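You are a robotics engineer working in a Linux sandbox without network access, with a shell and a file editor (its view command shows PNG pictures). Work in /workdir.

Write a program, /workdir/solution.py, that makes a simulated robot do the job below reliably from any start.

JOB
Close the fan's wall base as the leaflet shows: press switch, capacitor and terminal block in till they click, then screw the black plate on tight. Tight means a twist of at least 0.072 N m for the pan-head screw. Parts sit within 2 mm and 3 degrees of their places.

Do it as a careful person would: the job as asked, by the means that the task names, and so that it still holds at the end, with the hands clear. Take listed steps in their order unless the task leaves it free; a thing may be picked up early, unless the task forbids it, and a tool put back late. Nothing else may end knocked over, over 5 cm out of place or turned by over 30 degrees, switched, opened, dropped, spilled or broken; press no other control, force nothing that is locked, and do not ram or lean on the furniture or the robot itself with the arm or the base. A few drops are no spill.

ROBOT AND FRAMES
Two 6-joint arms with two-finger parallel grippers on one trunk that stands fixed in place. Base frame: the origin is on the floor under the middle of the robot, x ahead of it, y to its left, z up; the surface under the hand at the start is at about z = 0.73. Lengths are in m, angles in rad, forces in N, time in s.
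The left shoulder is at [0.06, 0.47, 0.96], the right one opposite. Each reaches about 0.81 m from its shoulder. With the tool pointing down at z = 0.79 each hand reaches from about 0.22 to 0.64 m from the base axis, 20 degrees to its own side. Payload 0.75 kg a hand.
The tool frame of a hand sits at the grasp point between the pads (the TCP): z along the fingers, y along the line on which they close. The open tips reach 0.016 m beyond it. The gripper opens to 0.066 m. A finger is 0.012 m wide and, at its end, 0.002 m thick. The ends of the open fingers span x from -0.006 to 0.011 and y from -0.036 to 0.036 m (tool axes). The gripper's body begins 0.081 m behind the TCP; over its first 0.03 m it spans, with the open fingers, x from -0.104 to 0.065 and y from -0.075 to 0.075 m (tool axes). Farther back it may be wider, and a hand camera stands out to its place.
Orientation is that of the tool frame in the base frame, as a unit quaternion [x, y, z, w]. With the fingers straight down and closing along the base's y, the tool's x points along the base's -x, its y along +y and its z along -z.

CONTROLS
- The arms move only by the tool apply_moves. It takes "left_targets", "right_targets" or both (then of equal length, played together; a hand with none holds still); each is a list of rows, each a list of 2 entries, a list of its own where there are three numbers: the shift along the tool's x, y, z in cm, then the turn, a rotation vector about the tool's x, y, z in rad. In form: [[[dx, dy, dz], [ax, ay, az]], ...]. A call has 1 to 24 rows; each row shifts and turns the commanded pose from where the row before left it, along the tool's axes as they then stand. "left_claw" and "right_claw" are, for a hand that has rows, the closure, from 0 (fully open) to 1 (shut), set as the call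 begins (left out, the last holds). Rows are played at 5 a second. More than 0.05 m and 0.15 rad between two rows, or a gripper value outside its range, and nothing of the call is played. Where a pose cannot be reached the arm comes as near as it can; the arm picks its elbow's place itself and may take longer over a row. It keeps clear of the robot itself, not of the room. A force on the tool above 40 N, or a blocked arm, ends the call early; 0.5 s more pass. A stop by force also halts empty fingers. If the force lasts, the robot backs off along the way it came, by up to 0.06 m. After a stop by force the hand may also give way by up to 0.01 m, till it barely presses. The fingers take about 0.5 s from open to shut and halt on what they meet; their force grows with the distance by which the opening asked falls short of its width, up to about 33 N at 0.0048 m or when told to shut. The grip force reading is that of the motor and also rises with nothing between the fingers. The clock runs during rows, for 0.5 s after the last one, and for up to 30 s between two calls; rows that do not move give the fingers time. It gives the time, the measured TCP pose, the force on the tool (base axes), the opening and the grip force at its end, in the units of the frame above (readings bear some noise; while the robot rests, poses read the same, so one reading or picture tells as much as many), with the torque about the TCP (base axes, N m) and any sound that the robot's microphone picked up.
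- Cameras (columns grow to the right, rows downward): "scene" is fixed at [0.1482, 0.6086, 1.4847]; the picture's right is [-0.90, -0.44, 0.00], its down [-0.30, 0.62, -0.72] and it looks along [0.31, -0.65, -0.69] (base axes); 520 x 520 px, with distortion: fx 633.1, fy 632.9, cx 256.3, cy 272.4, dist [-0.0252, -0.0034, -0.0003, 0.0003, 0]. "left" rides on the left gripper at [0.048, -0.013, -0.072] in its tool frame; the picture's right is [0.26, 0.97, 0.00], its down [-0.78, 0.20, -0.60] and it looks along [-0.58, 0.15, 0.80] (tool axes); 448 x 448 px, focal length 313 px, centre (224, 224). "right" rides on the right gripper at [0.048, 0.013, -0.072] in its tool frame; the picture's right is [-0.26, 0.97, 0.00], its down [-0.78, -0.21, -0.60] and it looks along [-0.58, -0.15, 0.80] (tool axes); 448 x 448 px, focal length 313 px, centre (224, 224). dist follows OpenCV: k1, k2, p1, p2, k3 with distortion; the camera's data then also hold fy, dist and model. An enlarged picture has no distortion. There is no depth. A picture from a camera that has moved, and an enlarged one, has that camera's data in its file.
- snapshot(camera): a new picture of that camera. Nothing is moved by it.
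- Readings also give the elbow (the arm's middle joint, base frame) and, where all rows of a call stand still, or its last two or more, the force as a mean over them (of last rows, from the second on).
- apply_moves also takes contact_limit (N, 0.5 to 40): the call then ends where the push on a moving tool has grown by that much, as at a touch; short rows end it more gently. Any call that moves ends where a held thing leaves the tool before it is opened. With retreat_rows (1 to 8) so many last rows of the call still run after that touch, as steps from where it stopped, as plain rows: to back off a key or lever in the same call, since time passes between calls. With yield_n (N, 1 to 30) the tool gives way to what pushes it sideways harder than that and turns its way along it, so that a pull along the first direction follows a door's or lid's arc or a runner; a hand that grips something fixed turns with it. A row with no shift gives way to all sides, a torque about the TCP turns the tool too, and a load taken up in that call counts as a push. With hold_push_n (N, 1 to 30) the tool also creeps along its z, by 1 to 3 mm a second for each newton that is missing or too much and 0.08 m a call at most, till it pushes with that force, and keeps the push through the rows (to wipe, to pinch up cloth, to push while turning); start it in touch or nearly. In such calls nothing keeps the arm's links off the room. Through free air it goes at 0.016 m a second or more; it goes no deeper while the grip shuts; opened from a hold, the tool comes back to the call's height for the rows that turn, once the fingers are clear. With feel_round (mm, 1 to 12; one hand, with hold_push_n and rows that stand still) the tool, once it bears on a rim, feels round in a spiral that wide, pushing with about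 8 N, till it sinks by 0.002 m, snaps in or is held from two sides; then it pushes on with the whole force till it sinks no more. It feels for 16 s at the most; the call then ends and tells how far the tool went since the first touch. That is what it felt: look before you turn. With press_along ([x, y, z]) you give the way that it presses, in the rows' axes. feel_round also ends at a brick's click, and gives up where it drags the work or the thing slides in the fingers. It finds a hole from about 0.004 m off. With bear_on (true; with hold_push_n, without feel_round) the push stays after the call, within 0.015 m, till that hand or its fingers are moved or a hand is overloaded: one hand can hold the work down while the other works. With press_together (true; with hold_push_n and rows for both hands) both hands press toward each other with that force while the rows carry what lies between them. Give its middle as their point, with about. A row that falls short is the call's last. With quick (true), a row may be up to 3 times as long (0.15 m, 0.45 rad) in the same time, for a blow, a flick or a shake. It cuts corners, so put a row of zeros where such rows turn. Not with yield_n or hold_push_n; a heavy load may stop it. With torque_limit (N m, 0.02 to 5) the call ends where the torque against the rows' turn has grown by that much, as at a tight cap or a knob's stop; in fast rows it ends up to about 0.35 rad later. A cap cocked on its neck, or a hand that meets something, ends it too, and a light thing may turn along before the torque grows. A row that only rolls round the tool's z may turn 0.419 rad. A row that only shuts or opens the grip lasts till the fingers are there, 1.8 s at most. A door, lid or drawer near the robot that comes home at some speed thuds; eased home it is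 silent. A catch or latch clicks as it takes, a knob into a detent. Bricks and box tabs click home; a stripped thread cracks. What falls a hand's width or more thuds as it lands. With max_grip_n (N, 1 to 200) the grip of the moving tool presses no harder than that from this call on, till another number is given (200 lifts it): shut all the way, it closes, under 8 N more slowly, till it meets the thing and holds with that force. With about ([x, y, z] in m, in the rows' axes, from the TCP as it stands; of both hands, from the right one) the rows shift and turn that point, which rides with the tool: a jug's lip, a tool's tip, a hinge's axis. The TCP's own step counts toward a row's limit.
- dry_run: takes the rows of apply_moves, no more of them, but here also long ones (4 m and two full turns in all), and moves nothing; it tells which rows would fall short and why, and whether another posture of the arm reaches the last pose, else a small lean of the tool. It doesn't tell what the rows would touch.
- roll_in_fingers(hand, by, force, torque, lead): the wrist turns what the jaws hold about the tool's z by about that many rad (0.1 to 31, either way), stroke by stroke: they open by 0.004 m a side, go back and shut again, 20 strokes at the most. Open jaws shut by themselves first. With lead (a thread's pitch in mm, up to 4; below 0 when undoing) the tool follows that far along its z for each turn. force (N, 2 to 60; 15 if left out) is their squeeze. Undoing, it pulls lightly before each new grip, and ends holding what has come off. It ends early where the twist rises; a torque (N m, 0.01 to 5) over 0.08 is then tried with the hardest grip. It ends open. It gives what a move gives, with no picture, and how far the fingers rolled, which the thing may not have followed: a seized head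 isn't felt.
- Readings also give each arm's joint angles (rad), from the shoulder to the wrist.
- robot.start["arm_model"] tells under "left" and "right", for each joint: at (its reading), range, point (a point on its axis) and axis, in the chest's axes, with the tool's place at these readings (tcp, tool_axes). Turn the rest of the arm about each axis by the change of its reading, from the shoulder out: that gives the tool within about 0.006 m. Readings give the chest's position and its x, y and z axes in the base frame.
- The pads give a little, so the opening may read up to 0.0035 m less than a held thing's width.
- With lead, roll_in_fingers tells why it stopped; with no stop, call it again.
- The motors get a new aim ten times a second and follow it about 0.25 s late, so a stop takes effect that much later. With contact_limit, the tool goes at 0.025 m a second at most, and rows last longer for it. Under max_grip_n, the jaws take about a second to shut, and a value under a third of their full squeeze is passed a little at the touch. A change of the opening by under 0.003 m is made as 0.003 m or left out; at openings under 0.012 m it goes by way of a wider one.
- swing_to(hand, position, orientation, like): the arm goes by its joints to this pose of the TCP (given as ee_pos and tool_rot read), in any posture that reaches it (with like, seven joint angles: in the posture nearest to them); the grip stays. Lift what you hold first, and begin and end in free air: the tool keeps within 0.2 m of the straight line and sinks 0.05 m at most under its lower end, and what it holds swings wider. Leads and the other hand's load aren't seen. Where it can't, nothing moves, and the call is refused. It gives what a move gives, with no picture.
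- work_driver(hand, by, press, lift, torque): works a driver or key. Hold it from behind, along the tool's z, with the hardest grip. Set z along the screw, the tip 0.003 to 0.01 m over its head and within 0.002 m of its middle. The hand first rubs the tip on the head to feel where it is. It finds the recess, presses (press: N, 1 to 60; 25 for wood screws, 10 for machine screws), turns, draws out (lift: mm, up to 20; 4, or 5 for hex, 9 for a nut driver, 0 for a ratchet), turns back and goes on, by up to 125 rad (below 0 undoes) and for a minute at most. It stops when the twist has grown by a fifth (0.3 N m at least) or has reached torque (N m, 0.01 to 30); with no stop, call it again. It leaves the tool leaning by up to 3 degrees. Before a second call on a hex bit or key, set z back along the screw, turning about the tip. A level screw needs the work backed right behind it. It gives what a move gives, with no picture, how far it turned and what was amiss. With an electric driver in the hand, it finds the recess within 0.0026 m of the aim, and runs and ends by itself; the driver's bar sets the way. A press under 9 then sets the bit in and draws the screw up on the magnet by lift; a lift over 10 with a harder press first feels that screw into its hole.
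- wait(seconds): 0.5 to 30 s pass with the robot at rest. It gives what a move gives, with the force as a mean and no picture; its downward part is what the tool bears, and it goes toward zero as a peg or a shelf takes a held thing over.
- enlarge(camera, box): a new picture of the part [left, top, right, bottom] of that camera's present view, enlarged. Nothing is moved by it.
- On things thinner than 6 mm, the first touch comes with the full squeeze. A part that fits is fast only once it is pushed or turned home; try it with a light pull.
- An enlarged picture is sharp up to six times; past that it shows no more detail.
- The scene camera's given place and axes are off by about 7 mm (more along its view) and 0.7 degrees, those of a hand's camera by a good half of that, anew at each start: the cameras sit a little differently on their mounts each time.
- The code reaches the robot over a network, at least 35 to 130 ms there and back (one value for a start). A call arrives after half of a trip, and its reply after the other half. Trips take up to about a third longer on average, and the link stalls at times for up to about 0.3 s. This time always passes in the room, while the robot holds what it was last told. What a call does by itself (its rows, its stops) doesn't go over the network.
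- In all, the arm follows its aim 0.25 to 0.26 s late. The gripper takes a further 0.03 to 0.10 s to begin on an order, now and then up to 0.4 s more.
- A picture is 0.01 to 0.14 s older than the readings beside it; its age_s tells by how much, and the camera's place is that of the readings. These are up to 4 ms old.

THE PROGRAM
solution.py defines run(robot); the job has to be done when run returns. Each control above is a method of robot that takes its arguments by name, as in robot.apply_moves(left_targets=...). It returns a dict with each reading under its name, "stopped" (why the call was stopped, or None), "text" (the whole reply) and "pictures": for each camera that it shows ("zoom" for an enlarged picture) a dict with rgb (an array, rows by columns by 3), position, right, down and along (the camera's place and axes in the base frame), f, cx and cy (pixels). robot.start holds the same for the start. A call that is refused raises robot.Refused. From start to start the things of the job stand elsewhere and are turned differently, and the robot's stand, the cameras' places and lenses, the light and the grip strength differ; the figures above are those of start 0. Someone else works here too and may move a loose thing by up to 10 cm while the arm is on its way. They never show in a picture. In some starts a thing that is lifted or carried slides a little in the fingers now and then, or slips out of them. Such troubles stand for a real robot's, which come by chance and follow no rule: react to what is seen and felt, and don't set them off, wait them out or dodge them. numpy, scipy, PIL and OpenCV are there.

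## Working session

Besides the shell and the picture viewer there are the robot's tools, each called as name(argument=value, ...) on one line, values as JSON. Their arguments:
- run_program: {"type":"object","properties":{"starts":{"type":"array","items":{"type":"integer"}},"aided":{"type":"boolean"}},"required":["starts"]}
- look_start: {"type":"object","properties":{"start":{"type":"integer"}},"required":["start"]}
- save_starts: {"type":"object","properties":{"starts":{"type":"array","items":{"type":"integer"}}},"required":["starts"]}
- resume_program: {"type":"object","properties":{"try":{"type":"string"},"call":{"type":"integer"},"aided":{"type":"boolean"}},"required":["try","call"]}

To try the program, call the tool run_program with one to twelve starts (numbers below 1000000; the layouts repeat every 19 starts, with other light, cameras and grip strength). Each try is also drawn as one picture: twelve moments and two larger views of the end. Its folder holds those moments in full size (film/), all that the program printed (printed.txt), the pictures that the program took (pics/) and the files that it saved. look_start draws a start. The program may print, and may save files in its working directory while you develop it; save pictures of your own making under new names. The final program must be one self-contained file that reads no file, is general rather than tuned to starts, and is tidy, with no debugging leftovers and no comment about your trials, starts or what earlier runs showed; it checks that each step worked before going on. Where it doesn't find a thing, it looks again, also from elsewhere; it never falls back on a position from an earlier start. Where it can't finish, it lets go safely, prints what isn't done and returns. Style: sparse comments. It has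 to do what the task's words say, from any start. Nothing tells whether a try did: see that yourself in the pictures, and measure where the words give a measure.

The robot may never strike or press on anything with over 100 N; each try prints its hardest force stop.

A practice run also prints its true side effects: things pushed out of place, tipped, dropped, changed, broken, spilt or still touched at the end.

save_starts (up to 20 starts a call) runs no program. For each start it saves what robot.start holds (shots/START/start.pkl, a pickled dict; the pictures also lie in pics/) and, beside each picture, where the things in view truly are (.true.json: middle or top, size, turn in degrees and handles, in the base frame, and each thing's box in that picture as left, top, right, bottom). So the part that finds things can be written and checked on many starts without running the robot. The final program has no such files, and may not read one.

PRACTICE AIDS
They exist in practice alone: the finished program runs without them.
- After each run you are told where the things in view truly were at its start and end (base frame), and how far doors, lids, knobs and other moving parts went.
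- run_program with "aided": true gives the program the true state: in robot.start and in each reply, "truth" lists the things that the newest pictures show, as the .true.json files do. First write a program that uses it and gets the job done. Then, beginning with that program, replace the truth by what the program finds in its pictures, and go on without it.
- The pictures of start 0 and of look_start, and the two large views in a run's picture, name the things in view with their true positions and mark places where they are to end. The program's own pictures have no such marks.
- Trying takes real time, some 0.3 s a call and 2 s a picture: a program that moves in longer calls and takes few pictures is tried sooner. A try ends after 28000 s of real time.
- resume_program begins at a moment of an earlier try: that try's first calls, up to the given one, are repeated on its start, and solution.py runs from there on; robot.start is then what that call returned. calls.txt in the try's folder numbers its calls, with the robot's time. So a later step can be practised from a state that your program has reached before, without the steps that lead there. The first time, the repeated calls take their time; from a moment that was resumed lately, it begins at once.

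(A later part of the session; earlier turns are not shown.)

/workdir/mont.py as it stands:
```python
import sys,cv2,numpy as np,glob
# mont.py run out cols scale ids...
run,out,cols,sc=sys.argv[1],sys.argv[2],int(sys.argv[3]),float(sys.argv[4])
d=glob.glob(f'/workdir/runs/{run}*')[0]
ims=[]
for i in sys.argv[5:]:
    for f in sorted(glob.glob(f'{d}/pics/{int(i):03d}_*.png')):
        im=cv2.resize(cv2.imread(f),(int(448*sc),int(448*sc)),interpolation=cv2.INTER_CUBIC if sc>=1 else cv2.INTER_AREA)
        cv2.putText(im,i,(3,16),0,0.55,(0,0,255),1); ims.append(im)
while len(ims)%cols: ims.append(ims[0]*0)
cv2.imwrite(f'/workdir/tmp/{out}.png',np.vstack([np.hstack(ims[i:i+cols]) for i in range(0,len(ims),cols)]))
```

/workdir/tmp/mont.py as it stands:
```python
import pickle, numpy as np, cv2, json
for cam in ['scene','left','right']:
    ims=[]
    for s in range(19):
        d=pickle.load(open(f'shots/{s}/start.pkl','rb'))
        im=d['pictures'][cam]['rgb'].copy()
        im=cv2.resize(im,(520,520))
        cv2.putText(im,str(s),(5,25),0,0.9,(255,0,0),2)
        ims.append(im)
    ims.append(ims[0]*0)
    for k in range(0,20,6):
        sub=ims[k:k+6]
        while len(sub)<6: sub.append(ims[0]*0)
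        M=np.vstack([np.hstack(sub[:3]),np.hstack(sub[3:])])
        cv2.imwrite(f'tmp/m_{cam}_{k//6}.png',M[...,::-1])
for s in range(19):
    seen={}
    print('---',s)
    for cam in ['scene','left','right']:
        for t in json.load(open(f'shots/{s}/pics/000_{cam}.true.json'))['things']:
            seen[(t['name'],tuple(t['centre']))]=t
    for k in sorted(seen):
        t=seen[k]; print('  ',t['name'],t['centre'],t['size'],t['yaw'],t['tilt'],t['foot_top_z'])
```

```bash
cd /workdir; python mont.py 003 a 4 0.9 $(seq 1 20); python mont.py 004 b 4 0.9 $(seq 1 20); ls runs/002_start0/pics runs/003_start0/pics | head -80
```

```text
runs/002_start0/pics:
000_left.json
000_left.png
000_right.json
000_right.png
000_scene.json
000_scene.png
001_zoom.json
001_zoom.png
004_right.json
004_right.png
005_zoom.json
005_zoom.png
006_zoom.json
006_zoom.png
007_zoom.json
007_zoom.png

runs/003_start0/pics:
000_left.json
000_left.png
000_right.json
000_right.png
000_scene.json
000_scene.png
025_right.json
025_right.png
026_zoom.json
026_zoom.png
027_zoom.json
027_zoom.png
028_zoom.json
028_zoom.png
029_zoom.json
029_zoom.png
031_right.json
031_right.png
032_zoom.json
032_zoom.png
033_zoom.json
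033_zoom.png
034_zoom.json
034_zoom.png
035_zoom.json
035_zoom.png
038_right.json
038_right.png
039_zoom.json
039_zoom.png
040_zoom.json
040_zoom.png
041_zoom.json
041_zoom.png
042_zoom.json
042_zoom.png
044_right.json
044_right.png
045_zoom.json
045_zoom.png
046_zoom.json
046_zoom.png
047_zoom.json
047_zoom.png
048_zoom.json
048_zoom.pngTraceback (most recent call last):
  File "/workdir/mont.py", line 11, in <module>
    cv2.imwrite(f'/workdir/tmp/{out}.png',np.vstack([np.hstack(ims[i:i+cols]) for i in range(0,len(ims),cols)]))
                                          ~~~~~~~~~^^^^^^^^^^^^^^^^^^^^^^^^^^^^^^^^^^^^^^^^^^^^^^^^^^^^^^^^^^^^
    return _nx.concatenate(arrs, 0, dtype=dtype, casting=casting)
           ~~~~~~~~~~~~~~~^^^^^^^^^^^^^^^^^^^^^^^^^^^^^^^^^^^^^^^
ValueError: need at least one array to concatenate
```

```bash
cd /workdir; python mont.py 003 a 4 0.9 $(seq 25 48); ls runs/004_start0/pics runs/005_start0/pics | grep png | tr '\n' ' '
```

```text
000_left.png 000_right.png 000_scene.png 003_left.png 004_zoom.png 007_left.png 008_zoom.png 010_left.png 011_zoom.png 014_left.png 015_zoom.png 017_left.png 018_zoom.png 021_left.png 022_zoom.png 024_left.png 025_zoom.png 028_left.png 029_zoom.png 031_left.png 032_zoom.png 034_left.png 035_zoom.png 041_left.png 042_scene.png 044_scene.png 046_scene.png 053_scene.png 056_scene.png 059_right.png 063_right.png 068_scene.png 
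```

View /workdir/tmp/a.png

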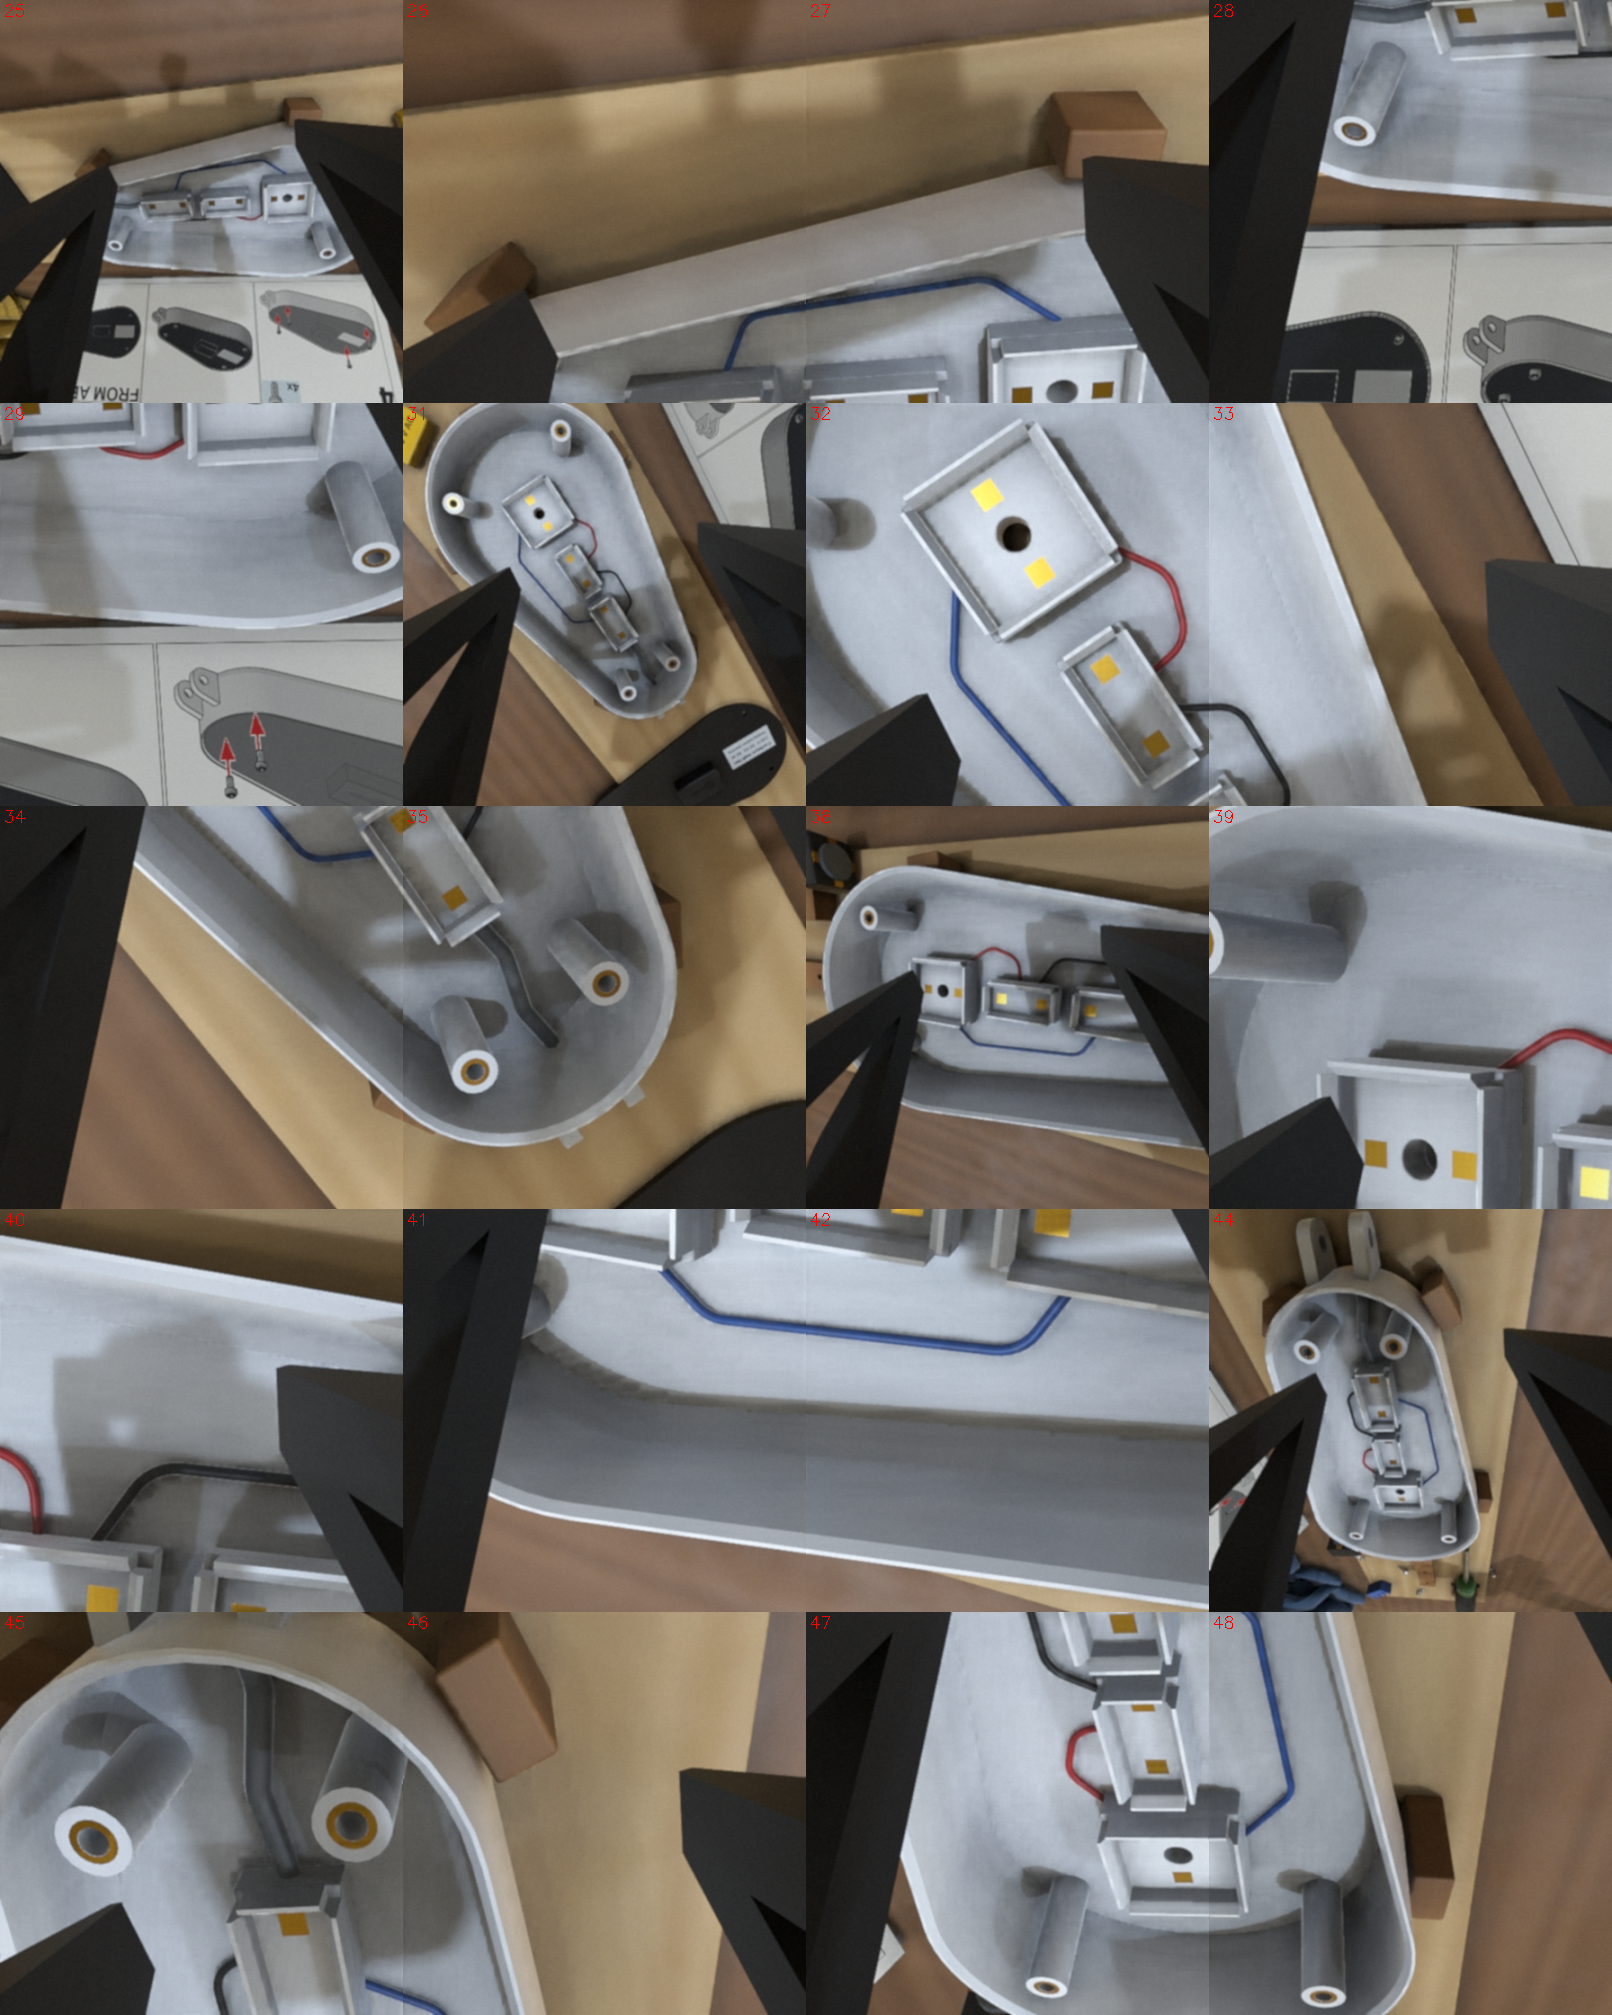

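```bash
cd /workdir; python mont.py 004 a 4 0.9 3 4 7 8 10 11 14 15 17 18 21 22 24 25 28 29 31 32 34 35; python mont.py 002 b 2 1.6 1 5 6 7
```

```text
(no output)
```

View /workdir/tmp/a.png

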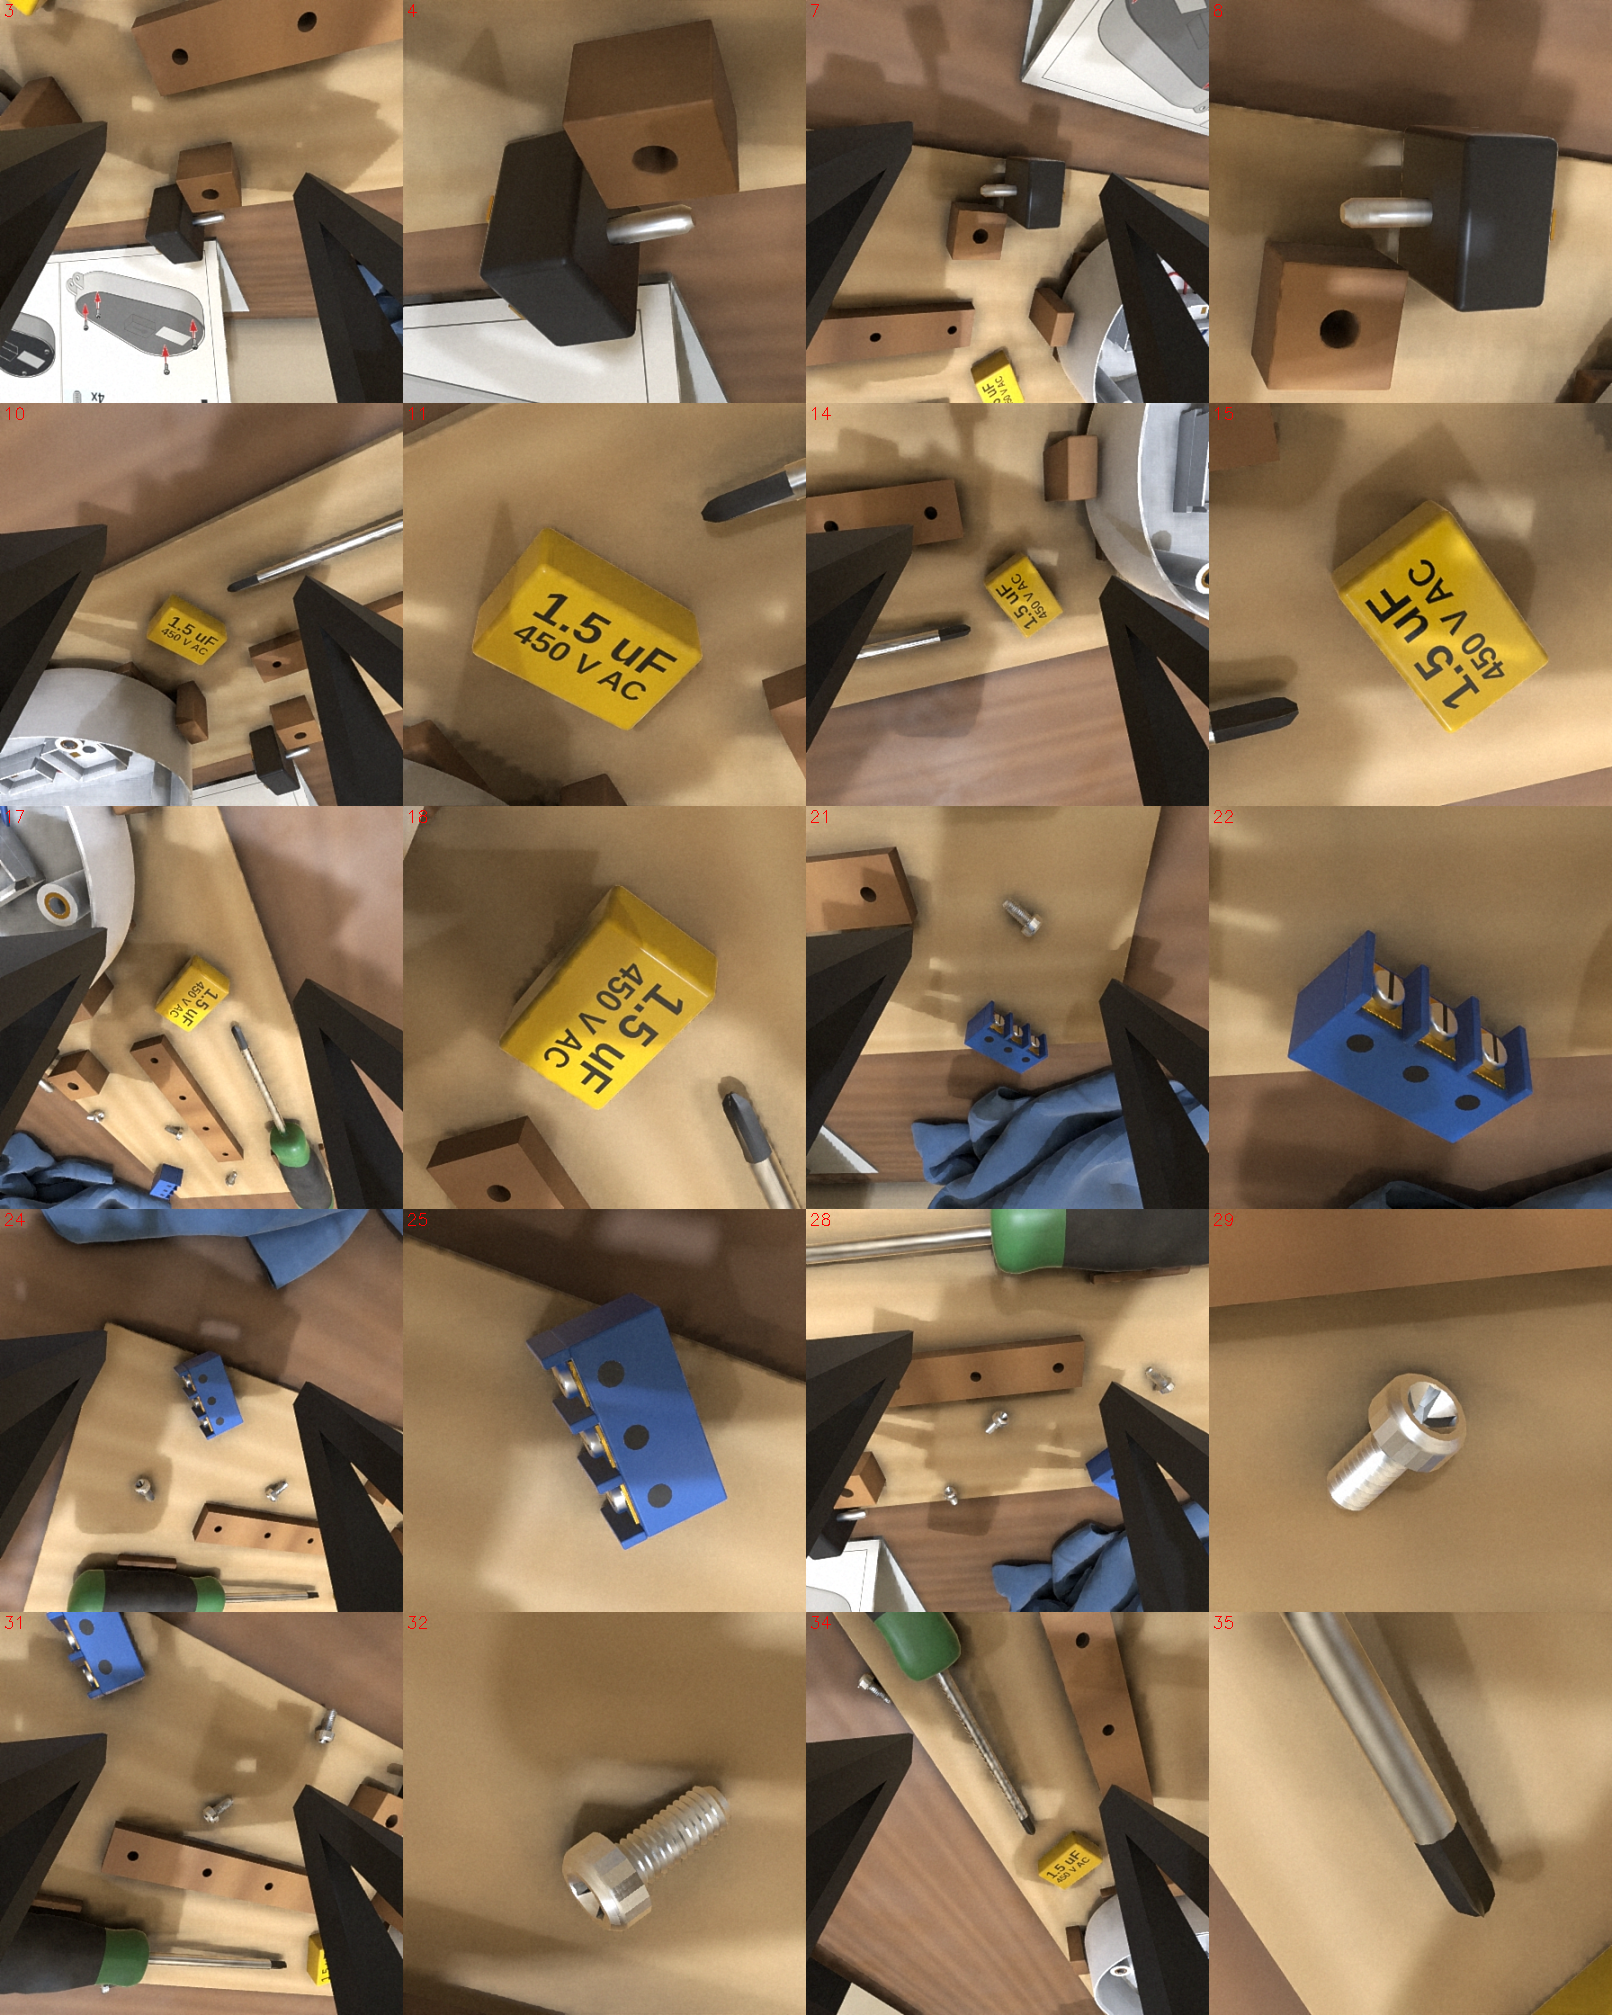

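View /workdir/tmp/b.png

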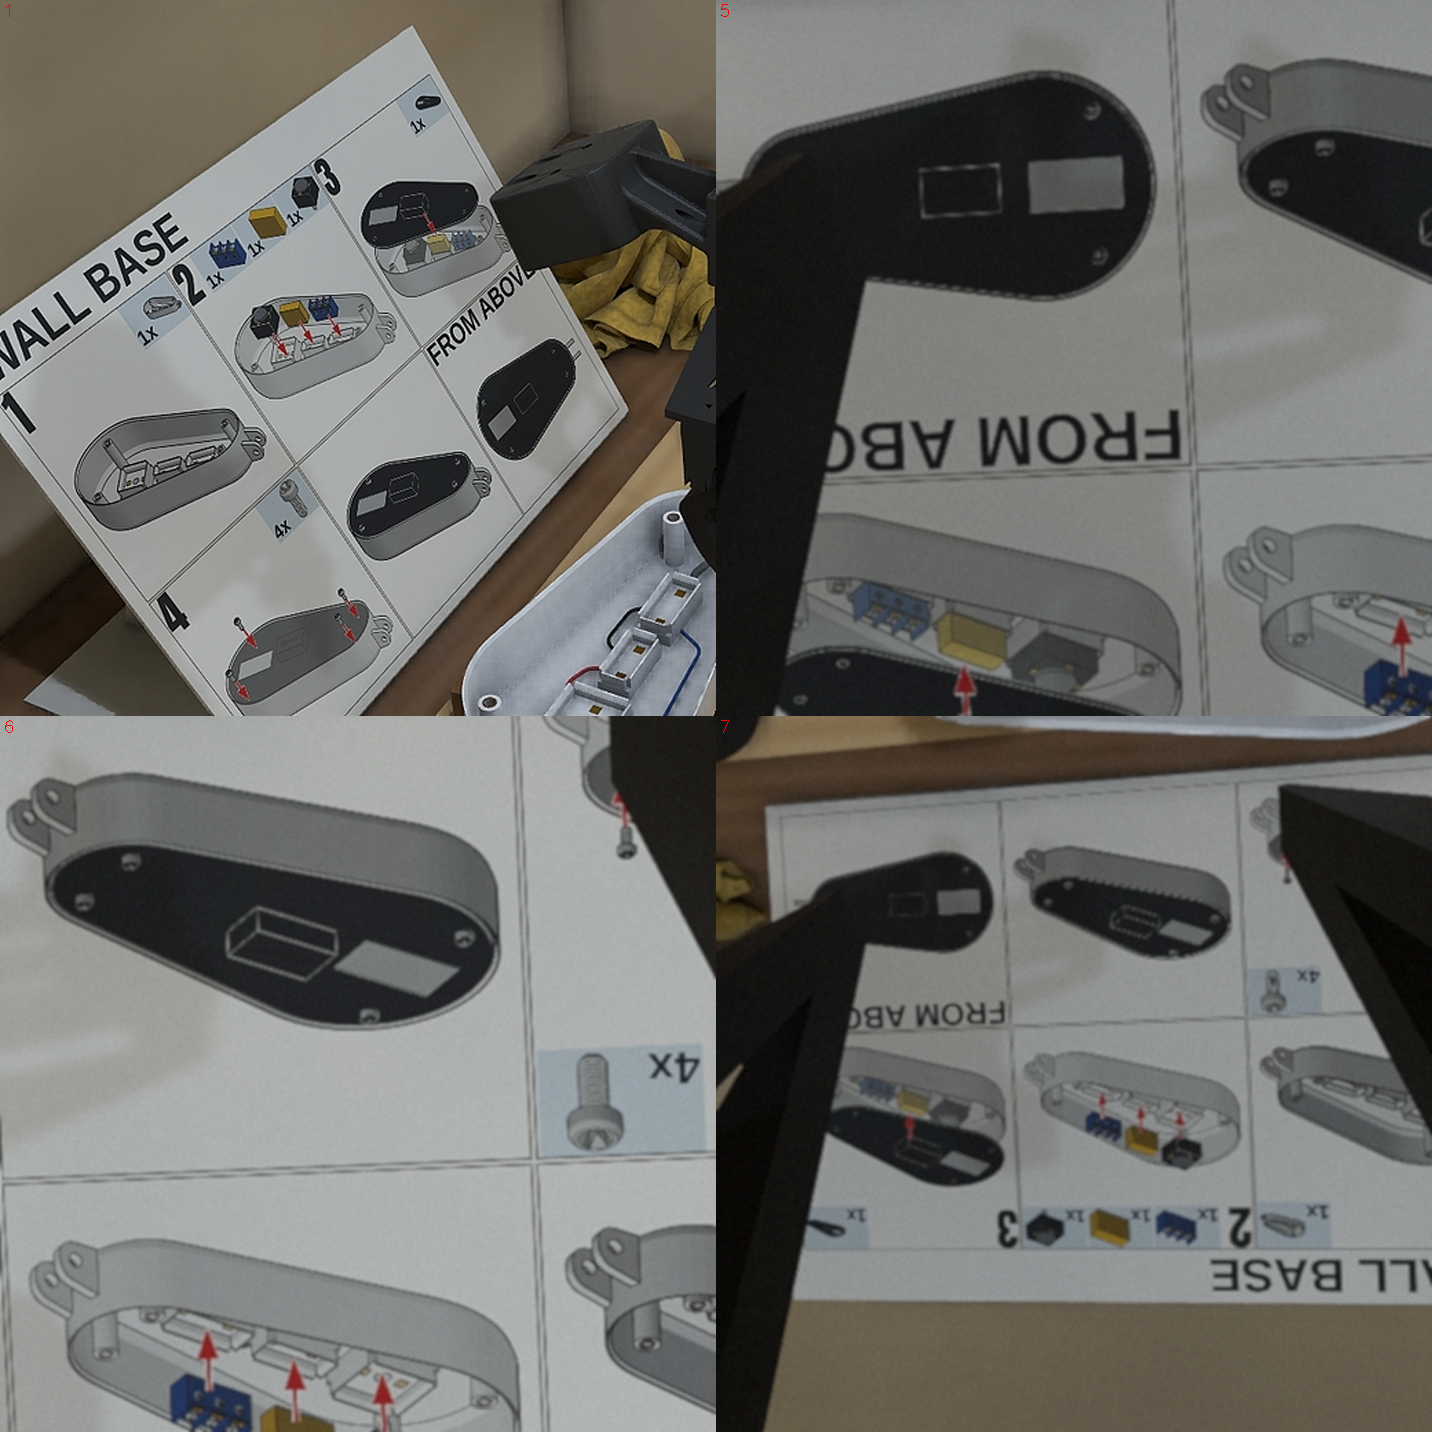

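```bash
cd /workdir; cat > tmp/f1.py <<'E'
import pickle,cv2,numpy as np
L=pickle.load(open('runs/008_start12/log.pkl','rb'))
g=lambda im:(255*(im/255.)**0.5).astype(np.uint8)[...,::-1]
F=[e for e in L if e['tag']=='fing']
print([e['read']['left_finger_gap'] for e in F])
cv2.imwrite('tmp/a.png',np.vstack([np.hstack([cv2.resize(g(F[i]['pic']['rgb']),None,fx=2,fy=2,interpolation=cv2.INTER_CUBIC) for i in r]) for r in ((0,1),(2,3))]))
G=[e for e in L if e['tag']=='grip']
cv2.imwrite('tmp/b.png',np.vstack([np.hstack([g(e['zooms'][k]['rgb']) for e in G[:4]]) for k in (0,1)]))
E
python tmp/f1.py
```

```text
[0.0659, 0.04, 0.02, 0.0081, 0.0]
```

View /workdir/tmp/a.png

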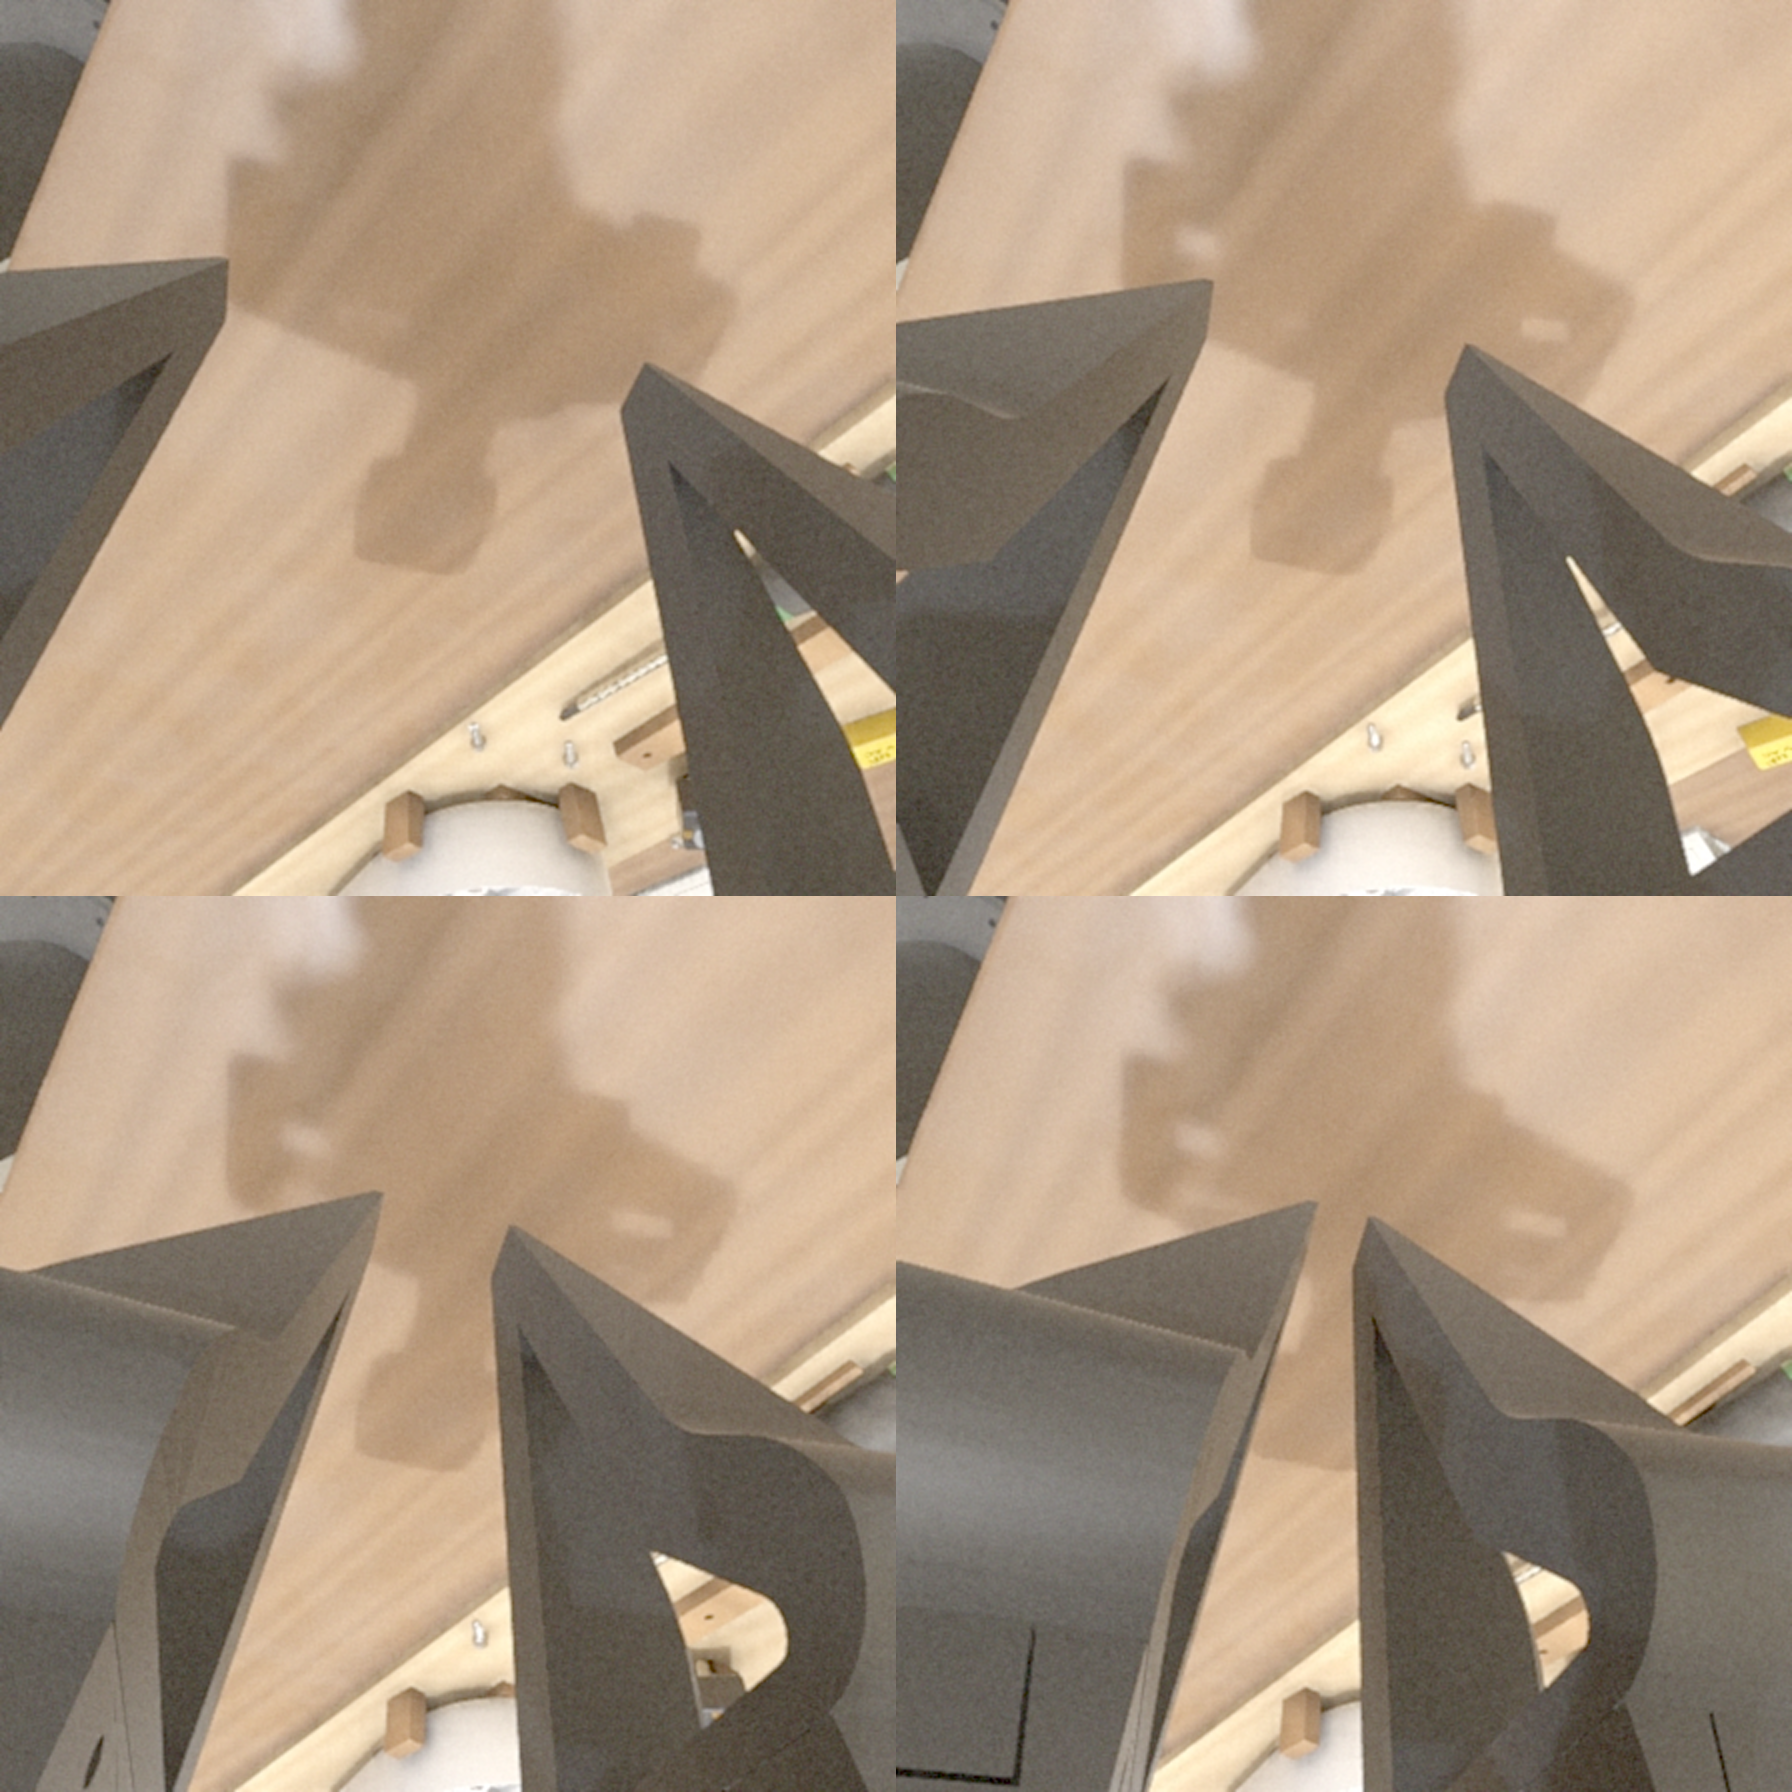

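View /workdir/tmp/b.png

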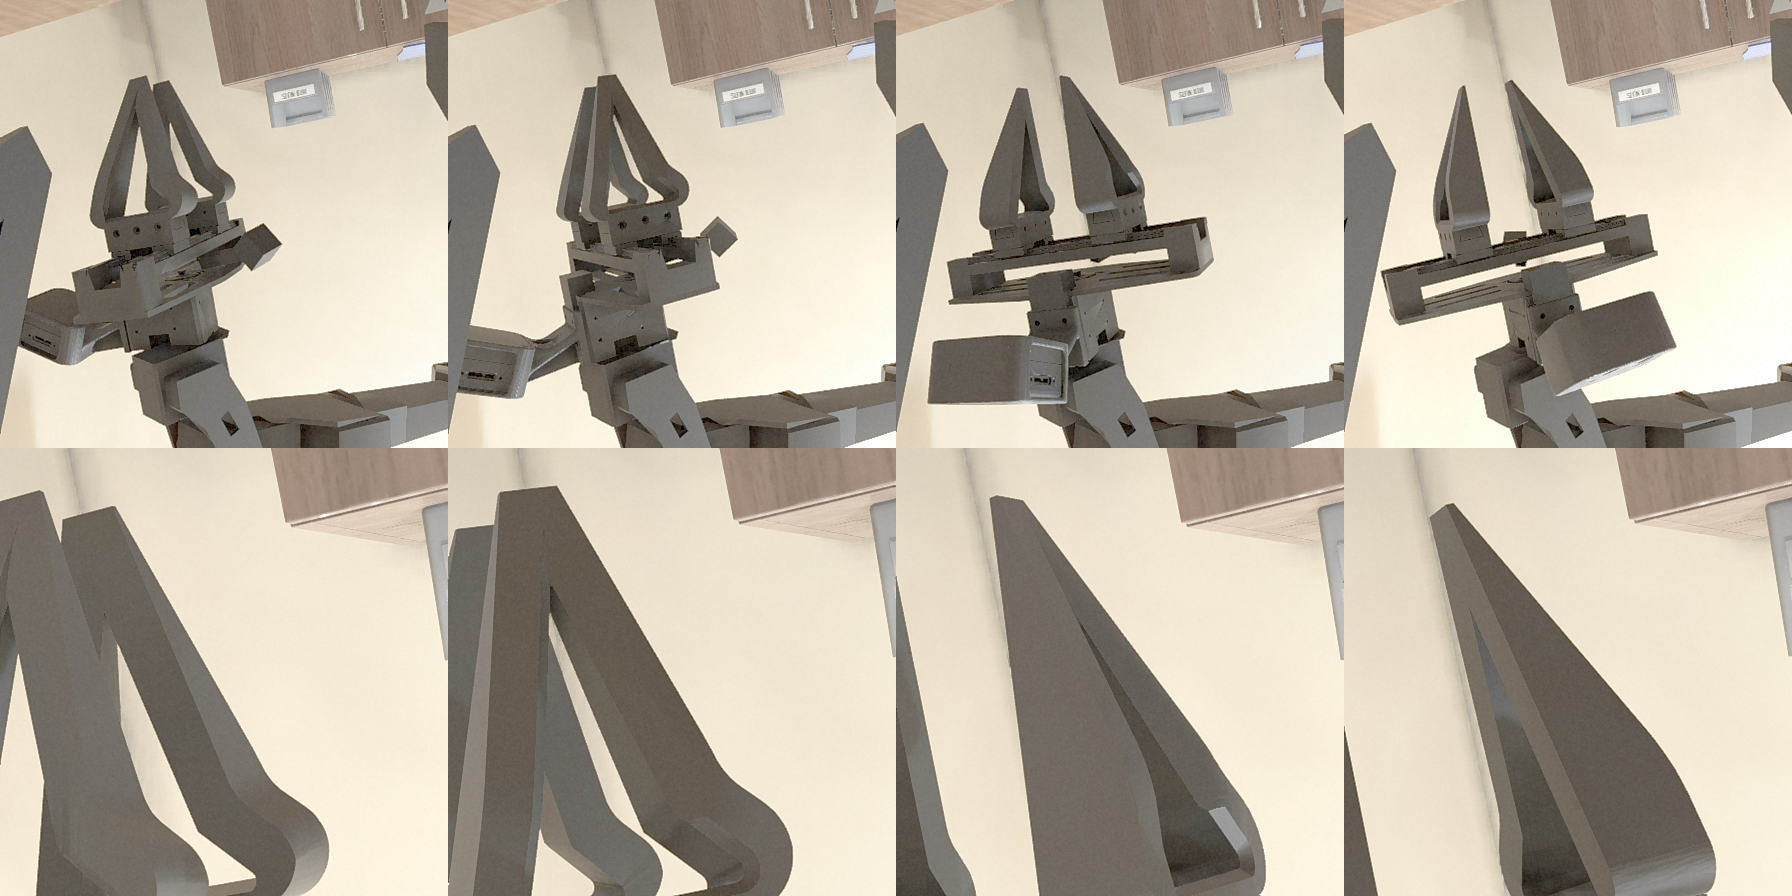

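```bash
cd /workdir; ls runs/007_start1; sed -n 1,40p tmp/e5.py | cut -c1-220; head -c 5000 runs/007_start1/out.txt 2>/dev/null || head -c 5000 runs/007_start1/printed.txt
```

```text
calls.txt
film
film.png
log.pkl
out.txt
pics
printed.txt
solution.py
def run(robot):
    import sys; sys.stdout=open('out.txt','w')
    d=Dev(robot); rng=np.random.default_rng(2); L=[]
    def note(h,tag): L.append(dict(h=h,tag=tag,cmd=d.cmd[h],r={k:v for k,v in d.last.items() if k.startswith(h) or k=='time'}))
    d.swing('right',[0.3,-0.35,0.98],ori(0))
    h='left'; k=d.k[h]
    for p,R in (([0.40,0.03,0.88],ori(-50,10,30)),([0.40,0.3,0.86],ori(-20,0,-30)),([0.40,-0.06,0.88],ori(-60,42,0)),([0.42,0.28,0.86],ori(-100,40,160))):
        d.swing(h,p,R); note(h,'swing')
        for i in range(3): d.last=robot.wait(seconds=0.5); note(h,'wait')
        for i in range(2): d.go(h,*d.cmd[h]); note(h,'still')
        q=d.ok(h,*d.cmd[h])
        for sg,n,st in ((1,2,.03),(1,6,.001),(-1,1,.004),(-1,8,.003),(-1,6,.001),(1,1,.03),(-1,1,.03),(1,1,.03)):
            for i in range(n):
                q=q+sg*st*np.array([1,-1,1,1,-1,1]); d.go(h,*k.fk(q)); note(h,'step')
        for i in range(2): d.last=robot.wait(seconds=2); note(h,'wait')
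    import pickle; pickle.dump(L,open('log.pkl','wb')); sys.stdout.flush()
swing right t 2.1 p [ 0.2994 -0.3488  0.9752] err [-0.6  1.2 -4.8] dq [ 4. 18. -2.  2.  4. -1.] F [4.8, 4.3, 1.7] T [-0.03, 0.11, -0.12] gap 0.0659 0.1 None
swing left t 3.8 p [0.3964 0.0358 0.8693] err [ -3.6   5.8 -10.7] dq [ 0. 10. 16. -6.  9. 14.] F [-7.0, 8.7, -0.5] T [0.08, 0.14, 0.09] gap 0.0659 0.1 None
go left t 8.1 p [0.3969 0.0347 0.8696] err [ -3.1   4.7 -10.4] dq [ 0. 12. 12. -4.  9.  7.] F [-5.2, 7.9, 0.7] T [0.05, 0.01, 0.08] gap 0.0659 0.1 None
go left t 9.0 p [0.397  0.0347 0.8696] err [ -3.    4.7 -10.4] dq [ 0. 12. 11. -4.  9.  7.] F [-6.6, 8.0, 0.7] T [0.09, 0.03, 0.06] gap 0.0659 0.1 None
go left t 9.8 p [0.3815 0.022  0.8665] err [ -0.7   5.  -21.6] dq [-4. 40. -2. -6. 10. -6.] F [7.7, -10.3, -1.9] T [0.1, -0.02, -0.14] gap 0.0659 0.0 None
go left t 10.6 p [0.3634 0.0094 0.8758] err [ -0.6   4.4 -20.4] dq [-2. 37. -1. -7.  8. -4.] F [7.2, -10.6, -1.5] T [0.17, 0.0, -0.08] gap 0.0659 0.2 None
go left t 11.5 p [0.3627 0.0091 0.8755] err [ -0.7   4.5 -21. ] dq [-3. 36.  4. -6.  4. -4.] F [7.7, -10.8, -0.7] T [0.15, 0.0, -0.14] gap 0.0659 0.1 None
go left t 12.3 p [0.3626 0.0092 0.8754] err [ -0.2   5.  -21.4] dq [-4. 37.  3. -7.  3. -3.] F [8.7, -10.8, -1.5] T [0.15, 0.04, -0.12] gap 0.0659 0.1 None
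go left t 13.2 p [0.3619 0.0093 0.876 ] err [ -0.3   5.5 -21.1] dq [-5. 33.  7. -4.  2. -4.] F [8.9, -10.8, -1.0] T [0.14, -0.02, -0.07] gap 0.0659 0.0 None
go left t 14.0 p [0.3616 0.0091 0.8761] err [  0.    5.7 -21.3] dq [-4. 34.  6. -5.  2. -5.] F [5.9, -8.7, -1.6] T [0.08, 0.01, -0.09] gap 0.0659 0.0 None
go left t 14.9 p [0.3615 0.0084 0.8765] err [  0.6   5.4 -21.1] dq [-5. 35.  7. -5. -1. -4.] F [8.4, -11.4, -1.1] T [0.16, 0.03, -0.06] gap 0.0659 0.0 None
go left t 15.7 p [0.3602 0.0076 0.8764] err [ -0.1   4.9 -21.5] dq [-5. 36.  6. -6. -0. -3.] F [6.2, -9.0, -2.1] T [0.07, -0.02, -0.13] gap 0.0659 0.0 None
go left t 16.5 p [0.3599 0.0075 0.876 ] err [ -2.9   3.3 -20.8] dq [-1. 32. 11.  0. -6.  1.] F [6.8, -11.4, -0.9] T [0.12, 0.01, 0.04] gap 0.0659 0.0 None
go left t 17.4 p [0.3606 0.008  0.8761] err [ -4.    2.7 -19.9] dq [ 2. 27. 14. -2. -9.  2.] F [3.2, -4.7, -2.2] T [-0.07, 0.0, 0.07] gap 0.0659 0.1 None
go left t 18.2 p [0.3611 0.0092 0.8761] err [ -5.4   2.7 -19. ] dq [ 5. 24. 17. -1. -8.  1.] F [1.1, -2.1, -2.1] T [-0.05, 0.05, 0.07] gap 0.0659 0.0 None
go left t 19.1 p [0.3616 0.0113 0.8758] err [ -6.7   3.6 -18.5] dq [ 7. 21. 20. -3. -2.  4.] F [-1.7, 1.9, -2.4] T [-0.09, -0.01, 0.09] gap 0.0659 0.2 None
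go left t 19.9 p [0.3634 0.0127 0.8762] err [ -6.7   3.8 -17.3] dq [ 6. 18. 23.  0. -4.  6.] F [-3.2, 3.8, -1.4] T [-0.1, -0.01, 0.08] gap 0.0659 0.0 None
go left t 20.7 p [0.3662 0.0143 0.8763] err [ -5.8   4.2 -16.4] dq [ 4. 15. 25.  3. -7.  2.] F [-4.0, 3.7, -1.6] T [-0.01, 0.01, 0.09] gap 0.0659 0.0 None
go left t 21.6 p [0.3671 0.0147 0.8781] err [ -6.7   3.4 -13.8] dq [ 5. 12. 21. -1. -1.  5.] F [-6.2, 7.2, -1.2] T [-0.07, 0.01, 0.11] gap 0.0659 0.1 None
go left t 22.4 p [0.3695 0.0159 0.8785] err [ -6.1   3.4 -12.5] dq [ 5.  9. 24.  2. -4.  4.] F [-3.0, 3.8, 0.1] T [0.08, 0.11, 0.11] gap 0.0659 0.1 None
go left t 23.3 p [0.3714 0.0169 0.8794] err [ -6.    3.2 -10.8] dq [ 6.  8. 18. -4.  2.  4.] F [-7.5, 10.0, 0.7] T [0.01, -0.04, 0.07] gap 0.0659 0.1 None
go left t 24.2 p [0.3724 0.0175 0.8794] err [ -5.6   3.4 -10.6] dq [ 3.  9. 19.  1.  1. -1.] F [-6.6, 8.0, 0.5] T [0.12, 0.03, 0.11] gap 0.0659 0.0 None
go left t 25.0 p [0.3729 0.0174 0.8792] err [ -5.7   2.9 -10.5] dq [ 4.  8. 18.  2. -0. -0.] F [-6.4, 7.3, -0.5] T [0.1, 0.04, 0.04] gap 0.0659 0.1 None
go left t 25.9 p [0.3738 0.0177 0.8786] err [ -5.4   2.8 -10.8] dq [ 4. 10. 16.  3.  2. -0.] F [-7.4, 9.3, -0.4] T [-0.1, -0.01, 0.09] gap 0.0659 0.0 None
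go left t 26.7 p [0.3739 0.0178 0.8787] err [ -5.9   2.5 -10.4] dq [ 5.  9. 15.  4.  3.  1.] F [-6.6, 8.3, 0.0] T [-0.14, 0.0, 0.11] gap 0.0659 0.1 None
go left t 27.6 p [0.375  0.0185 0.8786] err [ -5.4   2.7 -10.3] dq [ 2. 10. 16.  5.  2. -2.] F [-6.2, 8.2, 0.6] T [-0.01, 0.01, 0.1] gap 0.0659 0.2 None
go left t 28.4 p [0.3752 0.0186 0.8786] err [ -5.8   2.4 -10. ] dq [ 3.  9. 17.  6.  1. -1.] F [-5.5, 5.9, 0.2] T [0.02, 0.05, 0.11] gap 0.0659 0.0 None
go left t 29.2 p [0.3629 0.0092 0.8753] err [  0.1   5.  -21.5] dq [ -6.  37.   3.  -2.   3. -12.] F [8.6, -11.5, -2.1] T [0.15, -0.03, -0.11] gap 0.0659 0.0 None
go left t 30.1 p [0.3767 0.0199 0.8779] err [ -4.3   3.7 -10.7] dq [ 3.  9. 17. -1. -1.  8.] F [-7.7, 9.2, 0.0] T [-0.13, 0.02, 0.07] gap 0.0659 0.1 None
go left t 30.9 p [0.3625 0.0088 0.8757] err [ -0.3   4.6 -21.1] dq [ -4.  37.   3.  -2.   3. -10.] F [6.7, -11.4, -1.9] T [0.12, -0.03, -0.14] gap 0.0659 0.0 None
swing left t 37.8 p [0.3968 0.2999 0.8502] err [-3.2 -0.1 -9.8] dq [ 2. 25.  3.  2. -3. -4.] F [7.7, -3.8, -2.5] T [-0.01, 0.11, -0.04] gap 0.0659 0.1 None
go left t 42.0 p [0.3961 0.3005 0.8501] err [-3.9  0.5 -9.9] dq [ 2. 23.  4.  3. -2. -4.] F [5.2, -3.1, -2.0] T [-0.01, -0.11, 0.02] gap 0.0659 0.1 None
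go left t 42.9 p [0.3961 0.3006 0.85
```

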